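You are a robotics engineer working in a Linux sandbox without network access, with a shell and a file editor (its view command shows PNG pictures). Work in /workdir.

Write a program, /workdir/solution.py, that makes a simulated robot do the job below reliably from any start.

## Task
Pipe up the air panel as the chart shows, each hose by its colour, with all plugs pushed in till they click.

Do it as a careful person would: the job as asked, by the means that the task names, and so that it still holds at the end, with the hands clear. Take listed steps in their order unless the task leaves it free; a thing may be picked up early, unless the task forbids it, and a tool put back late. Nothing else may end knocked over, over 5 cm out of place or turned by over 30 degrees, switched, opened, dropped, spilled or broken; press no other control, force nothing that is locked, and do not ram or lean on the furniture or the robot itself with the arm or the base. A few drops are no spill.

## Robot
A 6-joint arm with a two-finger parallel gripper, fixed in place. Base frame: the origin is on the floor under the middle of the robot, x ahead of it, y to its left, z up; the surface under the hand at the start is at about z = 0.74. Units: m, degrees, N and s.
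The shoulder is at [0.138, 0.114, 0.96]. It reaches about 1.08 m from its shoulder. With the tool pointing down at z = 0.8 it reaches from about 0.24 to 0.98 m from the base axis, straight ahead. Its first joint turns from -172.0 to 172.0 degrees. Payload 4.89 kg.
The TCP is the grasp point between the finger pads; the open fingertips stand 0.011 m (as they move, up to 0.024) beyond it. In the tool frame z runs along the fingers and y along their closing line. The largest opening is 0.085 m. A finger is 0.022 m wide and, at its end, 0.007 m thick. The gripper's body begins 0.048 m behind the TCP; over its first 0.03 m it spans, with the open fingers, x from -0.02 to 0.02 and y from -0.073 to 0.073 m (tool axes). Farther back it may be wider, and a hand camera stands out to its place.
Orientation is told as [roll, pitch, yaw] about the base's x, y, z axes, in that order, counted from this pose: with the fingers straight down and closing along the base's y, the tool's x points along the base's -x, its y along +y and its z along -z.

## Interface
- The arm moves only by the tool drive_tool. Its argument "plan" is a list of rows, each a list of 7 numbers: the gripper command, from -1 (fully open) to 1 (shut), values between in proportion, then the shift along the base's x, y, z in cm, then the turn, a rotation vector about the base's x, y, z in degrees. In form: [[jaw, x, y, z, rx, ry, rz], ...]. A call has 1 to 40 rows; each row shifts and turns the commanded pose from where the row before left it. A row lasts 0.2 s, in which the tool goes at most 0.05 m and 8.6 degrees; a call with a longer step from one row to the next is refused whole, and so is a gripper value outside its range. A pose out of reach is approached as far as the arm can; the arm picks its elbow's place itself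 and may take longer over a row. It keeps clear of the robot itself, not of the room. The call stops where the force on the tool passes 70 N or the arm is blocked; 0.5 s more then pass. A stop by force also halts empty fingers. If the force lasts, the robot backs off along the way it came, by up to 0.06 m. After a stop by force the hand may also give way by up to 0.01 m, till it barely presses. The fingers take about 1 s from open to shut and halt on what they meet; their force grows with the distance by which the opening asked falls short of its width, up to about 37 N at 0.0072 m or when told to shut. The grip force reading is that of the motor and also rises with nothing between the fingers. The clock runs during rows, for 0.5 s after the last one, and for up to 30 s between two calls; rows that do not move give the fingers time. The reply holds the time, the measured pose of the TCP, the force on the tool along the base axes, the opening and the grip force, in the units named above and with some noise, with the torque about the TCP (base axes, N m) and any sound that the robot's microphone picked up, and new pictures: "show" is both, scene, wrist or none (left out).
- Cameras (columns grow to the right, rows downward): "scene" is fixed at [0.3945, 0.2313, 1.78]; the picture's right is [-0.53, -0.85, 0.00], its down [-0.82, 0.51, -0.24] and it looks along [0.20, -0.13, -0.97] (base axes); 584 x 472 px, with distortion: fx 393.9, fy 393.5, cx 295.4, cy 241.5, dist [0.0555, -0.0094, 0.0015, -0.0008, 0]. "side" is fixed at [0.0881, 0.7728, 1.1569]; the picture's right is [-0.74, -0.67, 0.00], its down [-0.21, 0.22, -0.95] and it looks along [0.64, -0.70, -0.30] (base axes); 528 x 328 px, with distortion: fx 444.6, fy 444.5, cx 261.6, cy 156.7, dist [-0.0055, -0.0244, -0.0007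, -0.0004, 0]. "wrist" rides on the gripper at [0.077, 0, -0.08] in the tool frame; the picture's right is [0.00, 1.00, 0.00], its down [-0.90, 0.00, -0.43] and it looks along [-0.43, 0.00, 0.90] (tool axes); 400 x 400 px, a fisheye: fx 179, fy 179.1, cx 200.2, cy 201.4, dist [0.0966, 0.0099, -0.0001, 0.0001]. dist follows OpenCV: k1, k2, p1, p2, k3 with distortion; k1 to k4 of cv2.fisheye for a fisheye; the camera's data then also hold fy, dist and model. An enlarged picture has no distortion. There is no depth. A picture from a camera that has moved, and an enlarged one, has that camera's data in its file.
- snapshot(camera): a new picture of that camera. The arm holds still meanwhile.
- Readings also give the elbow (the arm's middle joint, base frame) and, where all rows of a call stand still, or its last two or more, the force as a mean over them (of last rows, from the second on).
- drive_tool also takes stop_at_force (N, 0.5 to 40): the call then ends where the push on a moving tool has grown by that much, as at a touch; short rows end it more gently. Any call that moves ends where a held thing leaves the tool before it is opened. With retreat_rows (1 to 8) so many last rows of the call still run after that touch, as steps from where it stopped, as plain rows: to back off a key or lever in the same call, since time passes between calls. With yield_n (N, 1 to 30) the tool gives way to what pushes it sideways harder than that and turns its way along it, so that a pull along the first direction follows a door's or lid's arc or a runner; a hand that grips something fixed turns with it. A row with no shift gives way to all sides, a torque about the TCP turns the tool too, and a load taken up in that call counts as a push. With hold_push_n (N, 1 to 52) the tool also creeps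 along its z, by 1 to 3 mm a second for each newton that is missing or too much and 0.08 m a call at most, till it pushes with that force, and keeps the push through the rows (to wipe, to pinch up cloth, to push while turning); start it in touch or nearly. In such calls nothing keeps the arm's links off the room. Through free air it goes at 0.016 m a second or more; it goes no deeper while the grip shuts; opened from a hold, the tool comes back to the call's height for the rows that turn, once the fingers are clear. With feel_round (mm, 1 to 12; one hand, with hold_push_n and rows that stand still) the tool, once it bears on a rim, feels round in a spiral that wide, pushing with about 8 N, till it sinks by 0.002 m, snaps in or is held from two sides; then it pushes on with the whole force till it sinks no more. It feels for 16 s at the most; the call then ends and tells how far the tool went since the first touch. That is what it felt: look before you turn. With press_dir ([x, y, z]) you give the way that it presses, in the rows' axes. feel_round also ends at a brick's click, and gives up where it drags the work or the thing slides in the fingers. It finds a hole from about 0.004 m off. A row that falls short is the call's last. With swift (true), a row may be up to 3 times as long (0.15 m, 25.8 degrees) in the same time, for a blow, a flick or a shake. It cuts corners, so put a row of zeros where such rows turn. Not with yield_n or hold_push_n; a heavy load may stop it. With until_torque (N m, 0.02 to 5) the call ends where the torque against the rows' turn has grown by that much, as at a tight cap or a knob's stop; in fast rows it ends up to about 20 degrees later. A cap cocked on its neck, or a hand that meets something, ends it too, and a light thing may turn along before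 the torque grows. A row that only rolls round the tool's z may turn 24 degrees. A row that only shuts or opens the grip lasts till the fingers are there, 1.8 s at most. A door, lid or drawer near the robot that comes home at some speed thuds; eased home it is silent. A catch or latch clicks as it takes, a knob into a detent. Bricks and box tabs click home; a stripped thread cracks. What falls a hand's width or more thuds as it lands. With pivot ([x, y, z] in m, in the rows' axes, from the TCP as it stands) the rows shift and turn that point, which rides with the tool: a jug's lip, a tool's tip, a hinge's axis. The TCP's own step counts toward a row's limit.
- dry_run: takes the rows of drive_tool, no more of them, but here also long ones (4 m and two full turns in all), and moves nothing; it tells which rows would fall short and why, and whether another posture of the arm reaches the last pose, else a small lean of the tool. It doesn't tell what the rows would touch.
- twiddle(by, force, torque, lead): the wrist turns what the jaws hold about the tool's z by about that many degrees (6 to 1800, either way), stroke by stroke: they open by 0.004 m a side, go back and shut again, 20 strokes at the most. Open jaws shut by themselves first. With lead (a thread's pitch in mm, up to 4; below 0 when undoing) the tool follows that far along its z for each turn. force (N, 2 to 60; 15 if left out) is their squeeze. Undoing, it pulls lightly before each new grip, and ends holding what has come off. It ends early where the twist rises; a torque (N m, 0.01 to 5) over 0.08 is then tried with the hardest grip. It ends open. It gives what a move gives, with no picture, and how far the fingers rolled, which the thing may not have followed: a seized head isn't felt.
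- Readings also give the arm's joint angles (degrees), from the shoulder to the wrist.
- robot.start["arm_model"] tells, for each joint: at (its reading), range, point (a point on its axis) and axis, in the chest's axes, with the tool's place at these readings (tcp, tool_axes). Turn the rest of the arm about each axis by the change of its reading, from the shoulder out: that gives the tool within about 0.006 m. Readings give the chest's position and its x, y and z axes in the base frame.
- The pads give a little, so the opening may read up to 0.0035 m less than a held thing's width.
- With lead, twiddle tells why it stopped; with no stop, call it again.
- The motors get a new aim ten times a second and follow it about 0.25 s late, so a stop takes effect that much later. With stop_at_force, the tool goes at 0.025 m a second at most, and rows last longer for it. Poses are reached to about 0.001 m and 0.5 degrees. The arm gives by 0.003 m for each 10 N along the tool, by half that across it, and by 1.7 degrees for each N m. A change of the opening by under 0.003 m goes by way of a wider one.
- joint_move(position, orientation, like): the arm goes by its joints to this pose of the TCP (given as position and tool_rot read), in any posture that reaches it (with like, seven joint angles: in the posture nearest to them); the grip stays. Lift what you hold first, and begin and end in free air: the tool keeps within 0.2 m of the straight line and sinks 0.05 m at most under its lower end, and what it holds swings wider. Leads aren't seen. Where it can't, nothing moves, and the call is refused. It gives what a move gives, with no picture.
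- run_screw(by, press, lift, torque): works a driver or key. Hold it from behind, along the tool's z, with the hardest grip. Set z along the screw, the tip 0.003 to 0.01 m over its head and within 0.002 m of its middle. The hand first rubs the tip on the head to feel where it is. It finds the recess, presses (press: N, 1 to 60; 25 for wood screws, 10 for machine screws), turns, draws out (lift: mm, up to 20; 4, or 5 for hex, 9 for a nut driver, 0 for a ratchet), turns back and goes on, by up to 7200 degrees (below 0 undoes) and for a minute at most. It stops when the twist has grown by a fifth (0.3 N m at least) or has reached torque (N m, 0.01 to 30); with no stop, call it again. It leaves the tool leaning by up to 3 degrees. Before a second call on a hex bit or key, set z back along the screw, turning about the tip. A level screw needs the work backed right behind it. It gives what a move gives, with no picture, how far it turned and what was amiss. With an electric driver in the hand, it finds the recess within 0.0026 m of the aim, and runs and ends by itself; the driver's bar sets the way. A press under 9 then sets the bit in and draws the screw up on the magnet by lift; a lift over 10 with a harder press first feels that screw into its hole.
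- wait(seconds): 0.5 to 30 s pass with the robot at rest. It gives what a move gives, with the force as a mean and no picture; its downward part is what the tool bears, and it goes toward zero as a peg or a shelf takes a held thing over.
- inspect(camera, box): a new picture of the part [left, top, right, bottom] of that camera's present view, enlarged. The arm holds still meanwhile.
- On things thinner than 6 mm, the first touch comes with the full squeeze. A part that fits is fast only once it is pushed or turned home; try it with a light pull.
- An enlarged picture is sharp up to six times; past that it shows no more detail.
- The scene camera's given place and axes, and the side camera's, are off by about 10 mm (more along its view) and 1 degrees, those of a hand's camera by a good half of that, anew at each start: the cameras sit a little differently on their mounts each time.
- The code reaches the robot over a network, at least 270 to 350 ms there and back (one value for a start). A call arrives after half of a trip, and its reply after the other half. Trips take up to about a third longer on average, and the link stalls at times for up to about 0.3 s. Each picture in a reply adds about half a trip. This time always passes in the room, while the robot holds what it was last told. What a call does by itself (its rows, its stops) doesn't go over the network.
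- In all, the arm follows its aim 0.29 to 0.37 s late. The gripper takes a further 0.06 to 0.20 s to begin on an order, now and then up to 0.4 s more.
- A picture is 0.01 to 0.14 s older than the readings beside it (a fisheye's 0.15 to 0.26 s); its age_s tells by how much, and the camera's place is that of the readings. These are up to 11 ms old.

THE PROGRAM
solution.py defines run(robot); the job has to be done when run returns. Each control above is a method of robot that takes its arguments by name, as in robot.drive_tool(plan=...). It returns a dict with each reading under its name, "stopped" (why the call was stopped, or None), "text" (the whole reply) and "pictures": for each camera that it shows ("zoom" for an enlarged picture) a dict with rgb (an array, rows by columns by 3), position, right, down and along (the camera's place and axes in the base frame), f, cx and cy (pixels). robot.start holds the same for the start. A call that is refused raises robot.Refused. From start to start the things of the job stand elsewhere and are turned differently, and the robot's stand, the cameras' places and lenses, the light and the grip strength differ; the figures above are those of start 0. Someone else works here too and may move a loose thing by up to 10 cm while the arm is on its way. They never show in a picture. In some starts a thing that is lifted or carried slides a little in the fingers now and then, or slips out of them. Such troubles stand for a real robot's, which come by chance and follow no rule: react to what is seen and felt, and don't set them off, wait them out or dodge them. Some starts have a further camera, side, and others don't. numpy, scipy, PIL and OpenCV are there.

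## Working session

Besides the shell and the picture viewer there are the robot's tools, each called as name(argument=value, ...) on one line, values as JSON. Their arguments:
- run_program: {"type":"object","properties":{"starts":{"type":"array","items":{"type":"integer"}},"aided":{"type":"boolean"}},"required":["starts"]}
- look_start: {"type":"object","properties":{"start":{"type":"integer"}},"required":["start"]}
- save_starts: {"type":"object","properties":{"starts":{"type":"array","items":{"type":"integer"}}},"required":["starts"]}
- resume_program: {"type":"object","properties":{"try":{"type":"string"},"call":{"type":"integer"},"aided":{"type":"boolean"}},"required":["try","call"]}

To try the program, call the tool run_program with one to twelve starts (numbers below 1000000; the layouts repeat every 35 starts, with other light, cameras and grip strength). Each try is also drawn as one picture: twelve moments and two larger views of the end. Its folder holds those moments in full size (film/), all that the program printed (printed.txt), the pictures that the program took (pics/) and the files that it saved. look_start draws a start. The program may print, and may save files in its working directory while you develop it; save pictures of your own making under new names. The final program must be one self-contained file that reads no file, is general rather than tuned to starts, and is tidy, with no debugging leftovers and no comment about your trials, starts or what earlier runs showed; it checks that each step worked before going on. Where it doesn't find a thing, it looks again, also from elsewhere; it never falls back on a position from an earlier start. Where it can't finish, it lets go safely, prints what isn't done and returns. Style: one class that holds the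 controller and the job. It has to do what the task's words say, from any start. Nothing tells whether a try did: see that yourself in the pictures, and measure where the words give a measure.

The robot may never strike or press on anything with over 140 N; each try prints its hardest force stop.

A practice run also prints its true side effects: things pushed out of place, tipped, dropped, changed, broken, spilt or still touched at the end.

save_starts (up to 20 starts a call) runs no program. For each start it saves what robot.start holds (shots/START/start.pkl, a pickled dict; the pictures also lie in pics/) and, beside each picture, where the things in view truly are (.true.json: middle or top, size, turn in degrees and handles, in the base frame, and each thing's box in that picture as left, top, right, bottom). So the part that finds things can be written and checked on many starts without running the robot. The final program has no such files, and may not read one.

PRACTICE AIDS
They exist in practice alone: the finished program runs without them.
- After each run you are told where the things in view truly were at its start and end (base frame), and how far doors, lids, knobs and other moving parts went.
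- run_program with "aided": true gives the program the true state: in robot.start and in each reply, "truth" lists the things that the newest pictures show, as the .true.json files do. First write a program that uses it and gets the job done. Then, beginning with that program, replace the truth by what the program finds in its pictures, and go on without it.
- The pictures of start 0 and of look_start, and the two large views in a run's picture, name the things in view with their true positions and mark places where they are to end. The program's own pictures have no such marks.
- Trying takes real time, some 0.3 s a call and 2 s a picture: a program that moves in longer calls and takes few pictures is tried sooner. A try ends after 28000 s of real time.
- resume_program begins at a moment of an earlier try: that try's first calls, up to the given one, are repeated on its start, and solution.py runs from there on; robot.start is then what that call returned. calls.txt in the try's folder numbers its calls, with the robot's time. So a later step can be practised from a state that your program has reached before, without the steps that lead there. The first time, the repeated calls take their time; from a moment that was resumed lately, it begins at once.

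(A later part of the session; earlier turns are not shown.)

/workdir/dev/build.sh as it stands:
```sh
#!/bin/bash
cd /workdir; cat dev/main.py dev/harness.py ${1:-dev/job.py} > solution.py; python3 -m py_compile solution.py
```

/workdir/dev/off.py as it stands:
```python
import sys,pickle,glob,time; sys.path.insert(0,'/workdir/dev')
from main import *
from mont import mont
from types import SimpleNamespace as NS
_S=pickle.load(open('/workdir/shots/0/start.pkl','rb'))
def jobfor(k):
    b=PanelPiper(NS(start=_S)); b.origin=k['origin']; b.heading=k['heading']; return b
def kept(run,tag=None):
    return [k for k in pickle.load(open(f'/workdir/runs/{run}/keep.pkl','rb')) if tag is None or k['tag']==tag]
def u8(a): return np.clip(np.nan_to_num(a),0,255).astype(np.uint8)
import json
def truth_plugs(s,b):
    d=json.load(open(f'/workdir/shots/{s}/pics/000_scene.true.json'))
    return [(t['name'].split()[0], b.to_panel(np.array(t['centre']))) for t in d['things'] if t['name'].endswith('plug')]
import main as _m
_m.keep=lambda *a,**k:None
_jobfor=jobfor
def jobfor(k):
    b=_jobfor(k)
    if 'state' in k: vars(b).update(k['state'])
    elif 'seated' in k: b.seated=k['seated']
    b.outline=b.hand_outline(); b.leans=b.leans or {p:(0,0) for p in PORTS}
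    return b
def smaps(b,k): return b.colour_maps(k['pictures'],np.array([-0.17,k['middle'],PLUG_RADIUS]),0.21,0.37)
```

```bash
cd /workdir/dev && sed -n 720,959p main.py; cat job.py; cat lg.sh
```

```text
                self.note_move(end.plug, end.plug.centre + goal - spot)
        self.let_go()

    # ----------------------------------------------------------- plugging in

    def lean_for(self, port):
        """The least (pitch, roll) at which the arm reaches a port with room to spare."""
        side = 1 if self.to_base(self.mouth(port))[1] > 0 else -1
        for pitch, roll in ((0, 0), (0, 15), (0, 28), (-10, 28), (-18, 32)):
            grip = Grip(0, 0.004, pitch, side * roll)
            if self.reaches(self.holding_pose(self.mouth(port), 0, grip), 0.005):
                break
        return pitch, side * roll

    def peek(self, tag, grip, **data):  #DEV
        centre = self.tcp() + self.rotation(self.measured_angles() - self.heading * Z) @ [0, 0, FINGERTIP - grip.depth]  #DEV
        tool = self.rotation(self.measured_angles() - self.heading * Z)  #DEV
        picture = self.look([centre + tool @ [a, b, 0] for a in (-0.05, 0.03) for b in (-0.02, 0.02)])  #DEV
        keep(tag, self, pictures=[picture], grip=tuple(grip), tcp=self.tcp(), tool=tool, truth=self.robot.truth, **data)  #DEV

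    def plug_in(self, port, grip):
        """Pushes the plug in the hand into a port; True once it has clicked."""
        def pose(back, up=0.0):
            return self.holding_pose(self.mouth(port) - back * X + up * Z, 0, grip)

        for up in (0, 0.0035, -0.0035):
            ready = pose(NOSE + 0.012, up)
            self.move(ready, step=0.005, stop_at_force=17)
            self.peek('hand', grip, port=port, up=up)  #DEV
            if not self.holds_plug():
                return False
            trim = (ready[0] - self.tcp()) * [0, 1, 1]
            self.move(*((pose(back, up)[0] + trim, ready[1]) for back in (NOSE + 0.008, COLLAR - 0.009)),
                      step=0.002, stop_at_force=17)
            if "snap" in str(self.reply.get("heard")):
                self.seated.add(port)
                return True
        self.move(pose(0.06, 0.01), step=0.01)
        return False

    def set_down(self, place, heading, grip):
        """Lays the plug in the hand, if there still is one, on the table and lets go."""
        pose = self.holding_pose(place, heading, grip)
        if self.holds_plug():
            print("put back")  #DEV
            here, angles = self.present_pose()
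            above = self.withdrawn(pose, CARRY_HEIGHT - place[2])
            self.move((np.r_[min(here[0], -0.06), here[1], above[0][2]], angles), above, pose,
                      step=0.005, stop_at_force=6)
        self.let_go()

    def connect(self, plug, port):
        """Takes a plug to a port; where it does not go in, puts it back."""
        pitch, roll = self.leans[port]
        close = self.look_closely(plug.centre, plug.heading)
        seen = self.fit_plug(close, self.layers(close, plug.colour), plug.colour, plug.centre,
                             plug.heading + np.arange(-14, 15, 2), 0.009)
        print("hover", np.round(seen.centre - plug.centre, 4), seen.heading - plug.heading, round(seen.score, 2))  #DEV
        grip = self.plan_grip(close, seen, pitch) if seen.score > 0.7 else None
        print("grip", grip)  #DEV
        if grip is None:
            self.mishaps.append(plug.centre)
            return
        heading = self.wrist_heading(seen.centre, seen.heading)
        self.take(self.holding_pose(seen.centre, heading, grip), PLUG_OPENING)
        if not self.holds_plug():
            self.let_go()
            return
        grip = self.grip_as_taken(seen.centre, heading, grip)
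        self.peek('grasp', grip, port=port)  #DEV
        # A plug whose nose lies under a hose is drawn out before it is lifted.
        places = [seen.centre + 0.002 * Z]
        behind = places[0] - 0.035 * self.spin(heading) @ X
        if (self.clutter(close, seen.centre, heading, (10, 36), (9, 15)) > 0.02 and behind[0] > TABLE_EDGE + 0.015
                and self.hand_fits(self.holding_pose(behind, heading, grip))):
            print("retreat")  #DEV
            places.append(behind)
        route = [self.holding_pose(place, heading, grip) for place in places]
        route.append(self.withdrawn(route[-1], CARRY_HEIGHT - PLUG_RADIUS))
        leaning = grip._replace(roll=roll)
        route += [self.holding_pose(self.mouth(port) - back * X + up * Z, 0, leaning)
                  for back, up in ((0.08, CARRY_HEIGHT - PORT_HEIGHT), (0.055, 0.008))]
        if self.move(*route, step=0.02, stop_at_force=6) and self.plug_in(port, leaning):
            self.note_move(plug, self.mouth(port) - COLLAR * X)
            self.let_go()
        else:
            self.set_down(places[-1], heading, grip)

    def press_home(self, port, gap):
        """Takes hold of a plug that stands out of its port, and plugs it in anew."""
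        grip = Grip(-0.002, 0.008, *self.leans[port])
        self.take(self.holding_pose(self.mouth(port) - (COLLAR + gap) * X, 0, grip), PLUG_OPENING)
        if self.holds_plug() and not self.plug_in(port, grip):
            self.set_down(np.array([-0.12, PORTS[port], 0.01]), 0, grip._replace(roll=0))
        else:
            self.let_go()

    # --------------------------------------------------------------- the job

    def survey(self, middle):
        """Pictures of one half of the table."""
        self.place_camera(np.array([-0.19, middle, 0.38]), [0, 0, 0])
        pictures = [self.look(self.grid(np.array([-0.14, middle + side, 0.0]), X, Y, 0.18, 0.18, 0.18))
                    for side in (-0.175, 0.175)]
        keep('survey', self, pictures=pictures, middle=middle)  #DEV
        return pictures

    def check_seats(self, pictures, middle, ports):
        """Strikes off the ports whose plug has come out; gives the gaps of those that hang half out."""
        maps = self.colour_maps(pictures, np.array([-0.03, middle, PORT_HEIGHT]), 0.04, 0.37)
        backs = np.arange(0.018, 0.046, 0.001)
        gaps = {}
        for port in self.seated.intersection(ports):
            axis = np.c_[-backs, np.full(len(backs), PORTS[port])]
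            sleeve = np.mean([self.patch(maps, maps[COLOURS[port]], axis, 0, (0, 0), across).mean(axis=-1)
                              for across in ((-6, -4), (4, 6))], axis=0)
            shown = sleeve[:6].mean()
            gap = backs[np.argmax(np.r_[sleeve[:-1], 0] < 0.6 * shown)] - (COLLAR + 0.0095)
            if shown < 0.3 or gap > 0.0035:
                print("seat", port, round(shown, 2), round(gap, 4))  #DEV
                self.seated.remove(port)
                if shown >= 0.3:
                    gaps[port] = gap
        return gaps

    def loose_ends(self, maps, colour):
        """The loose ends of the hoses of a colour.

        The goals of each are the ports that it may surely go to, and whether its hose would then loop.
        """
        mate = {a: b for hose in CHART[colour] for a, b in (hose, hose[::-1])}
        ends, ports, ways = self.find_ends(maps, colour)
        print(colour, [(port or np.round(p.centre[:2], 3).tolist(), round(p.heading), round(p.score, 2)) for p, port in zip(ends, ports)])  #DEV
        if not ends:
            return []
        loose = [end for end, port in enumerate(ports) if not port]
        free = [port for port in mate if port not in ports]
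        readings = []
        for cost, partners in self.pair_up(ends, ways):
            wanted = [mate.get(ports[partner]) for partner in partners]
            if all(want in ([None, port] if port else [None, *free]) for want, port in zip(wanted, ports)):
                readings.append((cost, partners, {(end, port) for end in loose for port in free
                                                  if port == wanted[end] or not wanted[end] and mate[port] in free}))
        print("ways", [(round(c, 1), w) for c, w, _ in readings])  #DEV
        least, partners, _ = readings[0]
        sure = set.intersection(*(moves for cost, _, moves in readings if cost < least + 8))
        found = []
        for end in loose:
            plug, partner = ends[end], partners[end]
            way = ways[end][partner]
            if ways[partner][end].cost < way.cost:
                way = Way(0, ways[partner][end].points[::-1], ways[partner][end].headings[::-1] + 180)
            bend = way.headings[-1] - way.headings[0] + plug.heading - ends[partner].heading
            goals = {port: not ports[partner] and (bend > 0) != (PORTS[port] > PORTS[mate[port]])
                     for other, port in sure if other == end}
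            found.append(LooseEnd(plug, way, ends[partner].centre if ports[partner] else None, goals))
        return found

    def in_the_way(self, port, plug):
        """Whether the hose from a port would come to arch over a plug."""
        hose = CHART[COLOURS[port]][0]
        closes_bow = COLOURS[port] in ("red", "white") and self.seated.intersection(hose)
        places = [PORTS.get(end, AIR_OUTLET[1]) for end in (hose if closes_bow else [port])]
        return plug.centre[0] > -0.135 and min(places) - 0.028 < plug.centre[1] < max(places) + 0.028

    def choose_step(self, maps, ends, due, in_vain):
        """The best next step: a loose end, and the port to take it to or None to move it into the open."""
        steps = []
        for end in ends:
            mishaps = self.mishaps_at(end.plug.centre)
            clearing = 0.2 + 0.25 * in_vain + mishaps
            if end.plug.centre[0] < TABLE_EDGE + 0.028:
                steps.append((clearing - 2, end, None))
            if not end.goals:
                steps.append((clearing + 12, end, None))
            for port in set(end.goals).intersection(due):
                # The hose nearer to the panel takes the inner ports.
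                nearness = 1 - end.plug.centre[0] / TABLE_EDGE
                rank = due.index(port) + 0.6 * end.goals[port] + 0.55 * (
                    nearness if port in ("STOP OUT", "LIFT DOWN") else 1 - nearness)
                for other in ends:
                    if other is not end and self.in_the_way(port, other.plug):
                        steps.append((rank + 3.9 + 0.25 * in_vain + self.mishaps_at(other.plug.centre), other, None))
                        rank += 4.5
                if mishaps < 2 and self.plan_grip(maps, end.plug, self.leans[port][0]):
                    steps.append((rank + mishaps, end, port))
                else:
                    steps.append((rank + clearing, end, None))
        return min(steps, key=lambda step: step[0], default=(0, None, None))[1:]

    def work_on(self, half, due):
        """Fills the ports of one half that are due; True if a first look shows them all filled."""
        in_vain = 0
        for count in range(20):
            middle = half.middle + (0, 0.07, -0.07)[in_vain // 2 % 3]
            pictures = self.survey(middle)
            gaps = self.check_seats(pictures, middle, half.ports)
            for port, gap in gaps.items():
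                self.press_home(port, gap)
            if gaps:
                continue
            if self.seated.issuperset(due):
                return count == 0
            maps = self.colour_maps(pictures, np.array([-0.17, middle, PLUG_RADIUS]), 0.21, 0.37)
            colours = sorted({COLOURS[port] for port in half.ports if port not in self.seated})
            ends = [end for colour in colours for end in self.loose_ends(maps, colour)]
            end, port = self.choose_step(maps, ends, due, in_vain)
            print("-->", end and end.plug, port)  #DEV
            if port:
                self.connect(end.plug, port)
            elif end:
                self.clear_plug(maps, end)
            in_vain = 0 if port in self.seated else in_vain + 1
            if end and in_vain:
                self.mishaps.append(end.plug.centre)
            if in_vain == 7:
                break
        return False

    def fill_ports(self):
        """Works through the stages, until a last look at both halves shows every plug in its port."""
        for half, due in STAGES:
            if self.work_on(half, due) and self.seated.issuperset(PORTS):
                return

    def pipe_up(self):
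        """Does the job, and tells what is left undone."""
        try:
            self.set_opening(PLUG_OPENING)
            if self.find_panel():
                self.leans = {port: self.lean_for(port) for port in PORTS}
                self.fill_ports()
        except self.robot.Refused as refusal:
            print(f"A call was refused: {refusal}")
            here, angles = self.present_pose()
            if self.jaw > 0.99:
                self.move((np.r_[here[:2], FINGERTIP], angles), step=0.005, stop_at_force=6)
            self.let_go()
        missing = [port for port in PORTS if port not in self.seated]
        print(f"Not done: no hose in {', '.join(missing)}." if missing else "All hoses are plugged in.")
def develop(job):
    job.pipe_up()
#!/bin/bash
# compact log: decisions + calls that stopped / heard (clean snaps, hovers and plug lists hidden unless $3)
grep -vE "^   d |^   #[0-9]+ (inspect|dry_run|t.* e[0-9.]+ $)" /workdir/runs/$1/log.txt | grep -vE "${3:-^(black|blue|white|red|ways|hover|calib)|^grip Grip|heard: snap}" | sed -e 's/np.float64(\([^)]*\))/\1/g' -e 's/Plug(colour=//; s/centre=array//; s/, score=/ s/; s/heading=//; s/, *0.007\]/]/' -e 's/the force on the tool changed by as much.*/force/' -e 's/\(\.[0-9]\{3\}\)[0-9]*/\1/g' -e 's/ r\[[^]]*\]//; s/ e[0-9.]* / /' | cut -c1-${2:-150}
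```

```bash
cd /workdir/dev && ./build.sh && echo built
```

```text
built
```

run_program(starts=[31,18,25,13], aided=true)

```text
start 31: the program ran to its end; ended at 679 s after 246 calls; force stops 0; side effects: none; picture: runs/016_start31/film.png
truly, at the start (base frame, m): black air hose middle [0.683, 0.551, 0.742]; black hose plug middle [0.635, 0.421, 0.747], turned -1.0 degrees; black hose plug middle [0.69, 0.412, 0.747], turned 1.0 degrees; black air hose middle [0.811, 0.585, 0.742]; black hose plug middle [0.805, 0.447, 0.747], turned 17.0 degrees; black hose plug middle [0.86, 0.455, 0.747], turned 19.0 degrees; blue air hose middle [0.628, -0.154, 0.742]; blue hose plug middle [0.639, -0.016, 0.747], turned 166.0 degrees; blue hose plug middle [0.693, -0.032, 0.747], turned 169.0 degrees; white air hose middle [0.724, 0.246, 0.743]; white hose plug middle [0.725, 0.333, 0.747], turned -72.0 degrees; white hose plug middle [0.778, 0.315, 0.747], turned -137.0 degrees; blue air hose middle [0.765, -0.151, 0.742]; blue hose plug middle [0.802, -0.017, 0.747], turned 163.0 degrees; blue hose plug middle [0.852, -0.043, 0.747], turned 162.0 degrees; red air hose middle [0.839, 0.307, 0.749]
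truly, at the end (base frame, m): black air hose middle [0.77, 0.407, 0.76]; black hose plug middle [0.874, 0.241, 0.78], turned -94.0 degrees; black hose plug middle [0.874, 0.57, 0.78], turned -90.0 degrees; black air hose middle [0.75, 0.391, 0.756]; black hose plug middle [0.874, 0.283, 0.78], turned -91.0 degrees; black hose plug middle [0.874, 0.495, 0.78], turned -88.0 degrees; blue air hose middle [0.773, 0.027, 0.765]; blue hose plug middle [0.874, 0.199, 0.78], turned 89.0 degrees; blue hose plug middle [0.874, -0.145, 0.78], turned -95.0 degrees; white air hose middle [0.796, 0.095, 0.767]; white hose plug middle [0.874, 0.157, 0.78], turned 90.0 degrees; white hose plug middle [0.874, 0.035, 0.78], turned -72.0 degrees; blue air hose middle [0.744, 0.036, 0.757]; blue hose plug middle [0.874, 0.115, 0.78], turned 90.0 degrees; blue hose plug middle [0.874, -0.04, 0.78], turned -76.0 degrees; red air hose middle [0.817, 0.357, 0.761]
All hoses are plugged in.

start 18: the program ran to its end; ended at 660 s after 241 calls; force stops 0; side effects: none; picture: runs/016_start18/film.png
truly, at the start (base frame, m): black air hose middle [0.67, 0.729, 0.743]; black hose plug middle [0.68, 0.59, 0.747], turned 28.0 degrees; black hose plug middle [0.733, 0.606, 0.747], turned -120.0 degrees; black air hose middle [0.727, 0.582, 0.742]; black hose plug middle [0.642, 0.473, 0.747], turned -14.0 degrees; black hose plug middle [0.692, 0.448, 0.747], turned -7.0 degrees; blue air hose middle [0.526, 0.071, 0.742]; blue hose plug middle [0.547, 0.208, 0.747], turned 162.0 degrees; blue hose plug middle [0.6, 0.189, 0.747], turned 171.0 degrees; white air hose middle [0.588, 0.231, 0.743]; white hose plug middle [0.554, 0.297, 0.747], turned -26.0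 degrees; white hose plug middle [0.609, 0.295, 0.747], turned -162.0 degrees; blue air hose middle [0.755, -0.055, 0.742]; blue hose plug middle [0.695, 0.058, 0.747], turned -138.0 degrees; blue hose plug middle [0.743, 0.088, 0.747], turned -141.0 degrees; red air hose middle [0.716, 0.438, 0.746]
truly, at the end (base frame, m): black air hose middle [0.67, 0.507, 0.761]; black hose plug middle [0.774, 0.341, 0.78], turned -89.0 degrees; black hose plug middle [0.774, 0.67, 0.78], turned -88.0 degrees; black air hose middle [0.651, 0.489, 0.757]; black hose plug middle [0.774, 0.383, 0.78], turned 97.0 degrees; black hose plug middle [0.774, 0.595, 0.78], turned -90.0 degrees; blue air hose middle [0.673, 0.127, 0.764]; blue hose plug middle [0.774, 0.299, 0.78], turned 12.0 degrees; blue hose plug middle [0.774, -0.045, 0.78], turned 96.0 degrees; white air hose middle [0.709, 0.198, 0.77]; white hose plug middle [0.774, 0.257, 0.78], turned -90.0 degrees; white hose plug middle [0.774, 0.135, 0.78], turned -92.0 degrees; blue air hose middle [0.645, 0.151, 0.757]; blue hose plug middle [0.774, 0.215, 0.78], turned 94.0 degrees; blue hose plug middle [0.774, 0.06, 0.78], turned -87.0 degrees; red air hose middle [0.719, 0.463, 0.757]
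All hoses are plugged in.

start 25: the program ran to its end; ended at 784 s after 300 calls; force stops 0; side effects: none; picture: runs/016_start25/film.png
truly, at the start (base frame, m): black air hose middle [0.626, 0.589, 0.742]; black hose plug middle [0.564, 0.466, 0.747], turned -4.0 degrees; black hose plug middle [0.618, 0.451, 0.747], turned -2.0 degrees; black air hose middle [0.639, 0.49, 0.743]; black hose plug middle [0.637, 0.351, 0.747], turned 18.0 degrees; black hose plug middle [0.691, 0.366, 0.747], turned 27.0 degrees; blue air hose middle [0.615, -0.165, 0.742]; blue hose plug middle [0.629, -0.027, 0.747], turned 176.0 degrees; blue hose plug middle [0.683, -0.044, 0.747], turned 172.0 degrees; white air hose middle [0.678, 0.199, 0.743]; white hose plug middle [0.673, 0.286, 0.747], turned -57.0 degrees; white hose plug middle [0.727, 0.271, 0.747], turned -32.0 degrees; blue air hose middle [0.723, -0.01, 0.742]; blue hose plug middle [0.643, 0.103, 0.747], turned -143.0 degrees; blue hose plug middle [0.695, 0.125, 0.747], turned -147.0 degrees; red air hose middle [0.735, 0.321, 0.749]
truly, at the end (base frame, m): black air hose middle [0.67, 0.406, 0.76]; black hose plug middle [0.774, 0.241, 0.78], turned -96.0 degrees; black hose plug middle [0.774, 0.57, 0.78], turned -90.0 degrees; black air hose middle [0.657, 0.388, 0.755]; black hose plug middle [0.774, 0.283, 0.78], turned -90.0 degrees; black hose plug middle [0.774, 0.495, 0.78], turned 98.0 degrees; blue air hose middle [0.644, 0.032, 0.755]; blue hose plug middle [0.774, 0.115, 0.78], turned -91.0 degrees; blue hose plug middle [0.774, -0.04, 0.779], turned -123.0 degrees; white air hose middle [0.698, 0.096, 0.761]; white hose plug middle [0.774, 0.157, 0.78],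 turned 91.0 degrees; white hose plug middle [0.774, 0.035, 0.78], turned 106.0 degrees; blue air hose middle [0.699, 0.019, 0.764]; blue hose plug middle [0.774, -0.145, 0.78], turned 93.0 degrees; blue hose plug middle [0.774, 0.199, 0.78], turned 90.0 degrees; red air hose middle [0.719, 0.361, 0.762]
All hoses are plugged in.

start 13: the program ran to its end; ended at 688 s after 252 calls; force stops 0; side effects: none; picture: runs/016_start13/film.png
truly, at the start (base frame, m): black air hose middle [0.513, 0.453, 0.74]; black hose plug middle [0.545, 0.318, 0.747], turned -153.0 degrees; black hose plug middle [0.595, 0.343, 0.747], turned -154.0 degrees; black air hose middle [0.73, 0.457, 0.742]; black hose plug middle [0.713, 0.319, 0.747], turned 163.0 degrees; black hose plug middle [0.769, 0.323, 0.747], turned 12.0 degrees; blue air hose middle [0.603, -0.162, 0.742]; blue hose plug middle [0.534, -0.042, 0.747], turned -151.0 degrees; blue hose plug middle [0.588, -0.024, 0.747], turned -152.0 degrees; white air hose middle [0.552, 0.052, 0.743]; white hose plug middle [0.58, 0.134, 0.747], turned -91.0 degrees; white hose plug middle [0.625, 0.1, 0.747], turned -156.0 degrees; blue air hose middle [0.678, -0.058, 0.742]; blue hose plug middle [0.688, 0.08, 0.747], turned 175.0 degrees; blue hose plug middle [0.742, 0.065, 0.747], turned 174.0 degrees; red air hose middle [0.722, 0.287, 0.746]
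truly, at the end (base frame, m): black air hose middle [0.649, 0.343, 0.757]; black hose plug middle [0.774, 0.233, 0.78], turned -98.0 degrees; black hose plug middle [0.774, 0.445, 0.78], turned -91.0 degrees; black air hose middle [0.697, 0.355, 0.767]; black hose plug middle [0.774, 0.52, 0.78], turned -91.0 degrees; black hose plug middle [0.774, 0.191, 0.781], turned -61.0 degrees; blue air hose middle [0.673, -0.023, 0.761]; blue hose plug middle [0.774, 0.149, 0.78], turned 93.0 degrees; blue hose plug middle [0.774, -0.195, 0.78], turned -104.0 degrees; white air hose middle [0.696, 0.046, 0.77]; white hose plug middle [0.774, 0.107, 0.78], turned 92.0 degrees; white hose plug middle [0.774, -0.015, 0.78], turned -113.0 degrees; blue air hose middle [0.644, -0.015, 0.755]; blue hose plug middle [0.774, 0.065, 0.78], turned 95.0 degrees; blue hose plug middle [0.774, -0.09, 0.78], turned -91.0 degrees; red air hose middle [0.722, 0.307, 0.755]
All hoses are plugged in.
```

```bash
cd /workdir && ls runs/016_start31; for s in 31 18 25 13; do echo == $s; dev/lg.sh 016_start$s 170; done
```

```text
calls.txt
film
film.png
keep.pkl
log.txt
pics
printed.txt
solution.py
== 31
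--> 'black', ([-0.028,  0.136]), -78.0 snp.float32(1.023)) None
tug 2 [-0.034  0.166  0.   ] -83 (0, 20) -> [-0.154  0.166] plug to [-0.148  0.136] 0.055
--> 'black', ([-0.154,  0.132]), -110.0 snp.float32(1.056)) STOP IN
--> 'black', ([-0.195,  0.093]), -100.0 snp.float32(1.017)) STOP OUT
--> 'red', ([-0.081, -0.148]), -94.0 snp.float32(0.892)) P
--> 'blue', ([-0.195, -0.361]), 72.0 snp.float32(1.055)) LIFT DOWN
--> 'white', ([-0.109, -0.01 ]), 72.0 snp.float32(0.983)) VAC
retreat
--> 'white', ([-0.148, -0.132]), 88.0 snp.float32(1.024)) 4
--> 'blue', ([-0.086, -0.346]), 62.0 snp.float32(1.067)) None
tug 2 [-0.1  -0.37  0.  ] 61 (0, 0) -> [-0.18 -0.37] plug to [-0.166 -0.346] 0.062
--> 'blue', ([-0.037, -0.372]), 62.0 snp.float32(1.060)) LIFT UP
grip None
--> 'blue', ([-0.036, -0.372]), 62.0 snp.float32(1.065)) None
tug 2 [-0.05  -0.396  0.   ] 53 (0, -10) -> [-0.16  -0.426] plug to [-0.146 -0.402] 0.055
--> 'blue', ([-0.141, -0.39 ]), 90.0 snp.float32(0.901)) LIFT UP
--> 'blue', ([-0.17 , -0.3  ]), 64.0 snp.float32(1.066)) 5
--> 'blue', ([-0.26 , -0.298]), 90.0 snp.float32(1.048)) 3
--> 'black', ([-0.087,  0.12 ]), -64.0 snp.float32(1.041)) 1
--> 'black', ([-0.254,  0.08 ]), -90.0 snp.float32(1.029)) 2
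All hoses are plugged in.
== 18
--> 'black', ([-0.055,  0.186]), -70.0 snp.float32(1.018)) STOP OUT
--> 'black', ([-0.108,  0.166]), -42.0 snp.float32(1.018)) None
tug 2 [-0.131  0.186  0.   ] -37 (0, 0) -> [-0.181  0.186] plug to [-0.158  0.166] 0.064
--> 'black', ([-0.092,  0.029]), -112.0 snp.float32(0.957)) None
tug 4 [-0.076  0.062  0.   ] 63 (0, 0) -> [-0.146  0.012] plug to [-0.162 -0.021] 0.061
--> 'black', ([-0.164, -0.023]), -118.0 snp.float32(0.866)) STOP IN
--> 'red', ([-0.085, -0.108]), -90.0 snp.float32(0.902)) P
--> 'blue', ([-0.189, -0.24 ]), 68.0 snp.float32(1.039)) LIFT DOWN
retreat
--> 'white', ([-0.177, -0.132]), 90.0 snp.float32(1.003)) VAC
--> 'white', ([-0.177, -0.191]), 104.0 snp.float32(0.901)) 4
--> 'blue', ([-0.088, -0.372]), 122.0 snp.float32(1.021)) None
tug 2 [-0.073 -0.399  0.   ] -68 (0, 0) -> [-0.143 -0.399] plug to [-0.158 -0.372] 0.062
   #148 t405.4 n16 p[0.714, 0.025, 0.764] F[-0.3, -0.3, 0.1] o0.011 ["stopped in row 16: force
--> 'blue', ([-0.041, -0.343]), 118.0 snp.float32(0.992)) LIFT UP
--> 'blue', ([-0.164, -0.352]), 102.0 snp.float32(1.049)) 5
--> 'blue', ([-0.249, -0.226]), 92.0 snp.float32(1.063)) 3
--> 'black', ([-0.179,  0.058]), -122.0 snp.float32(0.979)) 1
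--> 'black', ([-0.158,  0.132]), -62.0 snp.float32(0.950)) 2
retreat
All hoses are plugged in.
== 25
--> 'black', ([-0.097,  0.046]), -72.0 snp.float32(0.989)) STOP IN
--> 'black', ([-0.167,  0.13 ]), -106.0 snp.float32(1.009)) STOP OUT
retreat
--> 'red', ([-0.059, -0.133]), -90.0 snp.float32(0.923)) P
--> 'blue', ([-0.106, -0.376]), 72.0 snp.float32(1.010)) LIFT UP
--> 'blue', ([-0.106, -0.374]), 70.0 snp.float32(1.013)) LIFT UP
retreat
--> 'blue', ([-0.287, -0.238]), 102.0 snp.float32(1.039)) None
tug 7 [-0.275 -0.283  0.   ] -77 (0, 0) -> [-0.225 -0.283] plug to [-0.237 -0.238] 0.065
--> 'blue', ([-0.091, -0.204]), 110.0 snp.float32(1.063)) None
tug 2 [-0.081 -0.228  0.   ] -64 (0, 0) -> [-0.171 -0.198] plug to [-0.181 -0.174] 0.061
   #116 t290.1 n19 p[0.616, 0.127, 0.777] F[-0.8, 0.2, 1.4] o0.006 ["stopped in row 17: force
--> 'blue', ([-0.184, -0.18 ]), 124.0 snp.float32(1.061)) LIFT DOWN
   #132 t341.0 n19 p[0.758, -0.144, 0.798] F[-0.7, 0.2, 1.0] o0.013 ["stopped in row 13: force
   #135 t347.1 n19 p[0.764, -0.145, 0.801] F[1.1, 0.7, -3.1] o0.013 ["stopped in row 15: force
   #138 t352.9 n18 p[0.758, -0.144, 0.795] F[-2.9, 0.3, -0.9] o0.013 ["stopped in row 12: force
put back
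   #141 t372.7 n40 p[0.599, 0.145, 0.776] F[1.0, -0.3, 1.8] o0.014 ["stopped in row 40: force
--> 'blue', ([-0.21 , -0.182]), 118.0 snp.float32(1.065)) LIFT DOWN
--> 'white', ([-0.06 , -0.056]), 76.0 snp.float32(1.011)) VAC
--> 'white', ([-0.111, -0.132]), 76.0 snp.float32(1.008)) 4
--> 'blue', ([-0.233, -0.236]), 104.0 snp.float32(1.024)) 5
retreat
--> 'blue', ([-0.178, -0.166]), 44.0 snp.float32(1.036)) None
tug 3 [-0.202 -0.191  0.   ] 43 (0, 0) -> [-0.232 -0.181] plug to [-0.208 -0.156] 0.067
--> 'blue', ([-0.206, -0.161]), 40.0 snp.float32(1.028)) None
tug 2 [-0.229 -0.182  0.   ] 45 (0, 0) -> [-0.259 -0.182] plug to [-0.236 -0.161] 0.067
--> 'blue', ([-0.27 , -0.194]), 66.0 snp.float32(1.038)) None
tug 13 [-0.273 -0.259  0.   ] -19 (0, 0) -> [-0.213 -0.289] plug to [-0.216 -0.225] 0.061
--> 'blue', ([-0.224, -0.226]), 52.0 snp.float32(1.036)) 3
--> 'black', ([-0.153,  0.029]), -74.0 snp.float32(0.977)) 1
--> 'black', ([-0.226,  0.126]), -72.0 snp.float32(1.027)) 2
All hoses are plugged in.
== 13
--> 'black', ([-0.018,  0.055]), -82.0 snp.float32(0.975)) None
tug 4 [-0.023  0.094  0.   ] -82 (0, 20) -> [-0.163  0.064] plug to [-0.158  0.025] 0.055
--> 'black', ([-0.193,  0.074]), -62.0 snp.float32(1.004)) STOP IN
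--> 'black', ([-0.074,  0.05 ]), -84.0 snp.float32(1.042)) None
tug 2 [-0.077  0.081  0.   ] -84 (0, 0) -> [-0.167  0.081] plug to [-0.164  0.05 ] 0.061
--> 'black', ([-0.165,  0.049]), -90.0 snp.float32(1.017)) STOP OUT
--> 'black', ([-0.028,  0.071]), -70.0 snp.float32(1.003)) None
tug 2 [-0.037  0.096  0.   ] -72 (0, 20) -> [-0.167  0.096] plug to [-0.158  0.071] 0.057
--> 'red', ([-0.074, -0.074]), -84.0 snp.float32(0.918)) P
--> 'blue', ([-0.046, -0.213]), 72.0 snp.float32(1.056)) LIFT UP
--> 'blue', ([-0.201, -0.322]), 86.0 snp.float32(1.056)) LIFT DOWN
--> 'white', ([-0.165, -0.177]), 50.0 snp.float32(0.991)) VAC
--> 'blue', ([-0.105, -0.248]), 64.0 snp.float32(1.063)) 5
--> 'white', ([-0.133, -0.149]), 82.0 snp.float32(1.023)) 4
--> 'blue', ([-0.258, -0.312]), 80.0 snp.float32(1.031)) 3
retreat
--> 'black', ([-0.226,  0.005]), -94.0 snp.float32(0.989)) 1
--> 'black', ([-0.144,  0.06 ]), -90.0 snp.float32(0.889)) None
tug 2 [-0.142  0.087  0.   ] 86 (0, 0) -> [-0.172  0.047] plug to [-0.174  0.02 ] 0.065
--> 'black', ([-0.173,  0.02 ]), -96.0 snp.float32(0.920)) 2
All hoses are plugged in.
```

View /workdir/runs/016_start31/film.png

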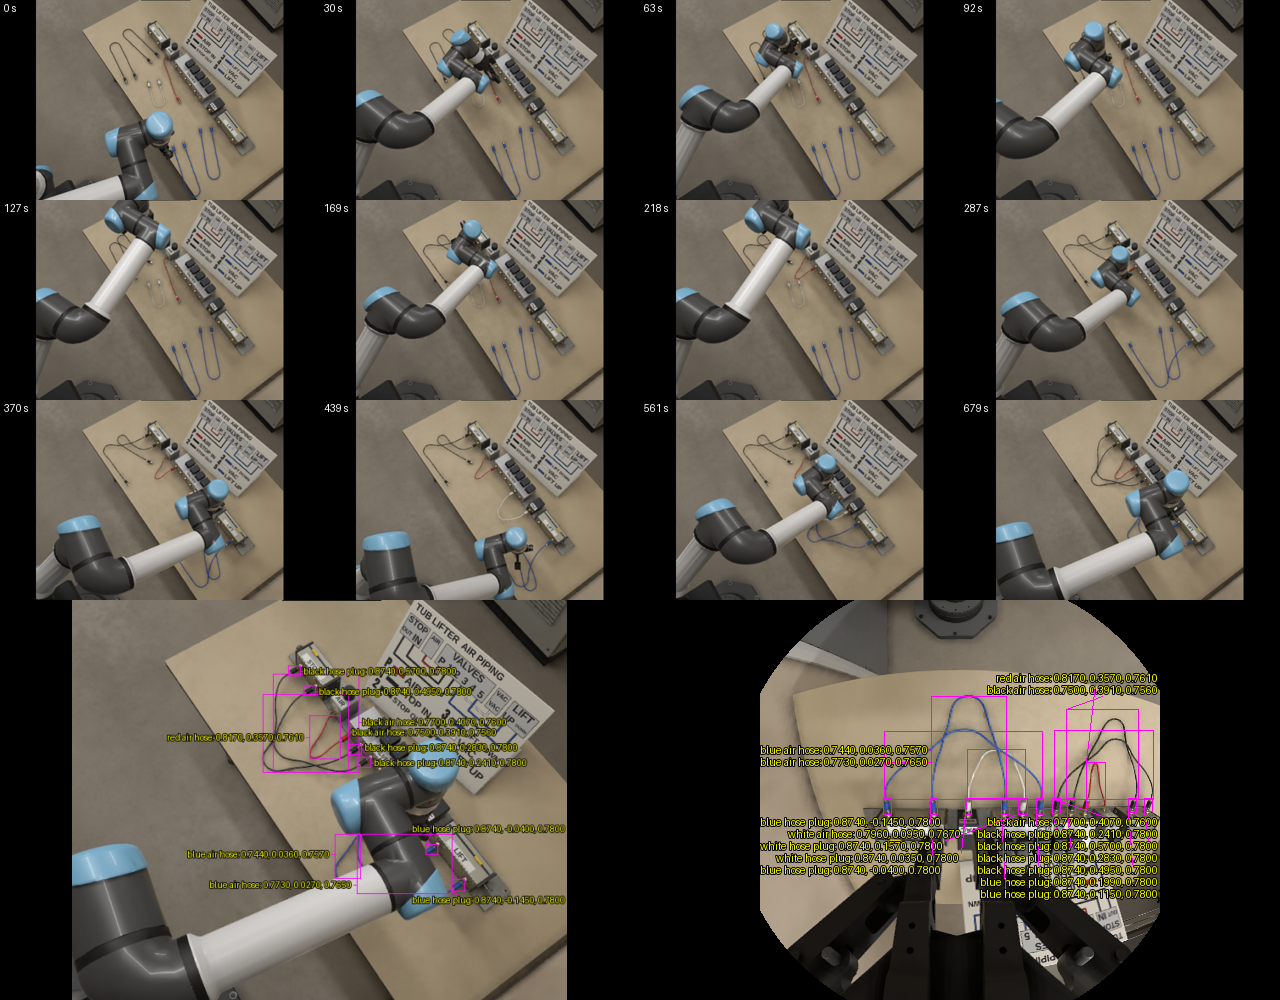

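```bash
cd /workdir && cat dev/ih.py; python3 dev/ih.py 016_start25; sed -n '/#124 /,/#143 /p' runs/016_start25/log.txt | cut -c1-220; sed -n '/#8[0-9] /p' runs/016_start25/log.txt | cut -c1-220
```

```text
# in-hand truth: offset of plug centre from expected, in tool axes (mm), and tilt
from off import *
for run in sys.argv[1:]:
    print(run); line=''
    for k in kept(run):
        if k['tag'] not in ('grasp','lifted','hand') or not k['truth']: continue
        b=jobfor(k); g=Grip(*k['grip']); T=k['tool']
        ref=k['tcp']+T[:,2]*(FINGERTIP-g.depth)
        tr=k['truth']['things'] if isinstance(k['truth'],dict) else k['truth']
        ps=[t for t in tr if t['name'].endswith('plug')]
        if not ps: continue
        t=min(ps,key=lambda t:np.linalg.norm(b.to_panel(np.array(t['centre']))-ref))
        d=(b.to_panel(np.array(t['centre']))-ref)@T*1000*[-1,1,-1]; d[0]-=5-1000*g.shift
        if k['tag']=='grasp': print(line); line=f"{k['port']:9s} p{g.pitch} r{g.roll:3.0f}"
        line+=f" |{k['tag'][0]} {d[0]:.0f},{d[1]:.0f},{d[2]:.0f} t{t['tilt']}"
    print(line)
016_start25

STOP IN   p0 r  0 |g 1,-1,-0 t90 |h 0,0,-1 t90
STOP OUT  p0 r  0 |g 0,-1,1 t92 |h 0,-0,1 t92
P         p0 r  0 |g -84,0,-0 t90 |h -25,-52,-34 t90
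LIFT UP   p0 r  0 |g 2,0,-0 t91 |h 1,-0,-0 t91
LIFT DOWN p0 r  0 |g -0,1,1 t85 |h -1,0,1 t85 |h -1,-0,1 t85 |h -1,0,1 t83
LIFT DOWN p0 r  0 |g 0,1,-0 t90 |h -1,1,-0 t90
VAC       p0 r  0 |g -0,0,-0 t90 |h -1,0,-0 t90
4         p0 r  0 |g -1,0,-0 t90 |h -2,1,-1 t90
5         p0 r  0 |g 1,1,-0 t90 |h -0,0,-0 t90
3         p0 r  0 |g 1,0,-0 t90 |h 1,1,0 t90
1         p0 r  0 |g 1,-1,-0 t90 |h 1,0,-0 t90
2         p0 r  0 |g 1,-1,-0 t90 |h 0,1,-0 t90
   #124 t309.8 n1 p[0.5623, 0.2102, 0.8985] r[0.2, 0.2, 124.3] F[0.2, -0.4, 0.2] o0.021 e110.7 
   #125 t311.8 n6 p[0.6034, 0.1431, 0.8332] r[0.1, 0.0, 122.0] F[-1.0, 0.4, 0.5] o0.021 e111.4 
   d [ 0.6  0.3 -2.2] [ 0.   0.1 -0.1]
   #126 t315.9 n16 p[0.6025, 0.1428, 0.7668] r[0.1, 0.0, 122.0] F[0.1, 0.1, -0.1] o0.021 e113.6 
   d [-0.3 -0.   1.4] [ 0.   0.1 -0.1]
   #127 t317.4 n1 p[0.6025, 0.1428, 0.7668] r[0.1, 0.0, 122.0] F[0.4, -0.5, -0.3] o0.0134 e113.6 
   #128 inspect 
   #129 t335.1 n25 p[0.7285, -0.1449, 0.8095] r[-0.1, 0.2, 0.4] F[-0.4, -0.9, 0.4] o0.0141 e89.9 
   d [-1.7  0.5  1.7] [ 0.2 -0.1  0.3]
   #130 t337.2 n6 p[0.7456, -0.1461, 0.8016] r[-0.1, 0.1, -0.1] F[-0.1, 0.1, 0.4] o0.0141 e86.7 
   d [ 0.4 -0.8  1.8] [ 0.1 -0.1 -0.2]
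   #131 inspect 
   #132 t341.0 n19 p[0.7589, -0.1444, 0.7987] r[0.1, 0.4, 0.0] F[-0.7, 0.2, 1.0] o0.0136 e83.9 ["stopped in row 13: the force on the tool changed by as much as was asked; the commanded pose now lies on the row's line, as
   #133 t342.9 n5 p[0.7438, -0.1446, 0.8027] r[0.1, -0.3, 0.0] F[-0.2, 0.3, 0.6] o0.0136 e87.4 
   d [-1.4  0.7 -0.6] [-0.3  0.1 -0.1]
   #134 inspect 
   #135 t347.1 n19 p[0.7643, -0.1454, 0.8017] r[0.2, 0.4, 0.0] F[1.1, 0.7, -3.1] o0.0136 e82.6 ["stopped in row 15: the force on the tool changed by as much as was asked; the commanded pose now lies on the row's line, as
   #136 t349.4 n7 p[0.7458, -0.1459, 0.7968] r[-0.1, 0.1, 0.0] F[-0.3, -0.1, -0.1] o0.0136 e86.9 
   d [ 0.6 -0.6  0.5] [ 0.1 -0.1 -0.1]
   #137 inspect 
   #138 t352.9 n18 p[0.7584, -0.144, 0.7958] r[0.0, 0.3, 0.1] F[-2.9, 0.3, -0.9] o0.0136 e84.2 ["stopped in row 12: the force on the tool changed by as much as was asked; the commanded pose now lies on the row's line, as
   #139 t355.0 n6 p[0.7264, -0.1456, 0.8106] r[0.0, 0.2, 0.1] F[0.0, 1.0, -1.5] o0.0136 e90.2 
   d [ 1.2 -0.2  0.8] [0.2 0.  0. ]
put back
   #140 t363.9 n40 p[0.6538, 0.0199, 0.8285] r[0.1, 0.2, 69.7] F[-0.5, -0.5, 0.3] o0.0136 e106.1 
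   #141 t372.7 n40 p[0.5993, 0.1454, 0.7762] r[0.2, 0.2, 122.5] F[1.0, -0.3, 1.8] o0.014 e113.9 ["stopped in row 40: the force on the tool changed by as much as was asked; the commanded pose now lies on the row's line, a
   #142 t374.0 n1 p[0.5994, 0.1455, 0.7771] r[0.2, 0.2, 122.5] F[-0.6, -0.1, 2.0] o0.0209 e113.8 
   #143 t375.6 n4 p[0.5981, 0.1463, 0.8467] r[0.2, 0.2, 122.5] F[-0.9, 0.0, -0.2] o0.0204 e111.6 
   #80 inspect 
   #81 inspect 
   #82 t205.5 n11 p[0.7089, 0.0224, 0.9] r[0.3, 0.2, 70.2] F[-0.9, -0.1, -0.4] o0.0206 e92.2 
   #83 inspect 
   #84 t207.1 n1 p[0.7088, 0.0224, 0.9001] r[0.3, 0.2, 70.2] F[-0.4, -0.2, 0.3] o0.0206 e92.2 
   #85 t209.2 n6 p[0.6802, -0.0522, 0.8324] r[-0.1, 0.1, 75.9] F[0.3, 0.2, 0.4] o0.0206 e101.0 
   #86 t213.2 n16 p[0.6815, -0.0528, 0.7678] r[-0.1, 0.1, 75.9] F[-0.2, -0.2, 1.3] o0.0206 e102.6 
   #87 t214.7 n1 p[0.6815, -0.0528, 0.7679] r[-0.1, 0.1, 75.9] F[0.3, -0.8, 0.1] o0.014 e102.6 
   #88 inspect 
   #89 t224.0 n21 p[0.7291, -0.0411, 0.8097] r[-0.2, 0.0, 0.4] F[0.2, 0.3, 0.3] o0.014 e92.7 
```

```bash
cd /workdir && cat dev/sv.py
```

```text
# sv.py run tag [call numbers (nearest at or after)] : montage of kept pictures; RUN:call picks another run
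from off import *
run,tag=sys.argv[1:3]; ks=kept(run,tag)
if len(sys.argv)>3:
    pick=[]
    for a in sys.argv[3:]:
        if ':' in a: run,a=a.split(':'); ks=kept(run,tag)
        pick.append((run,ks[int(a[1:])] if a[0]=='i' else next((k for k in ks if k['call']>=int(a)),ks[-1])))
else: pick=[(run,k) for k in ks]
out=[]
for run,k in pick:
    b=jobfor(k)
    if tag=='survey':
        g=b.grid(np.array([-0.14,k['middle'],0.007]),-X,-Y,0.17,0.3,0.001 if len(pick)<=4 else 0.0012 if len(pick)<=9 else 0.0016); im=u8(b.rectify(k['pictures'],g))
    else: im=cv2.resize(k['pictures'][0]['rgb'],(300,300))
    im=np.ascontiguousarray(im); cv2.putText(im,f"{run[9:]}#{k['call']} {k.get('port','')}",(5,im.shape[0]-8),0,0.5,(255,255,0),1); out.append(im)
mont(out,(2 if len(pick)<=4 else 3 if len(pick)<=9 else 4) if tag=='survey' else 5,out=f'/tmp/{tag}.png')
```

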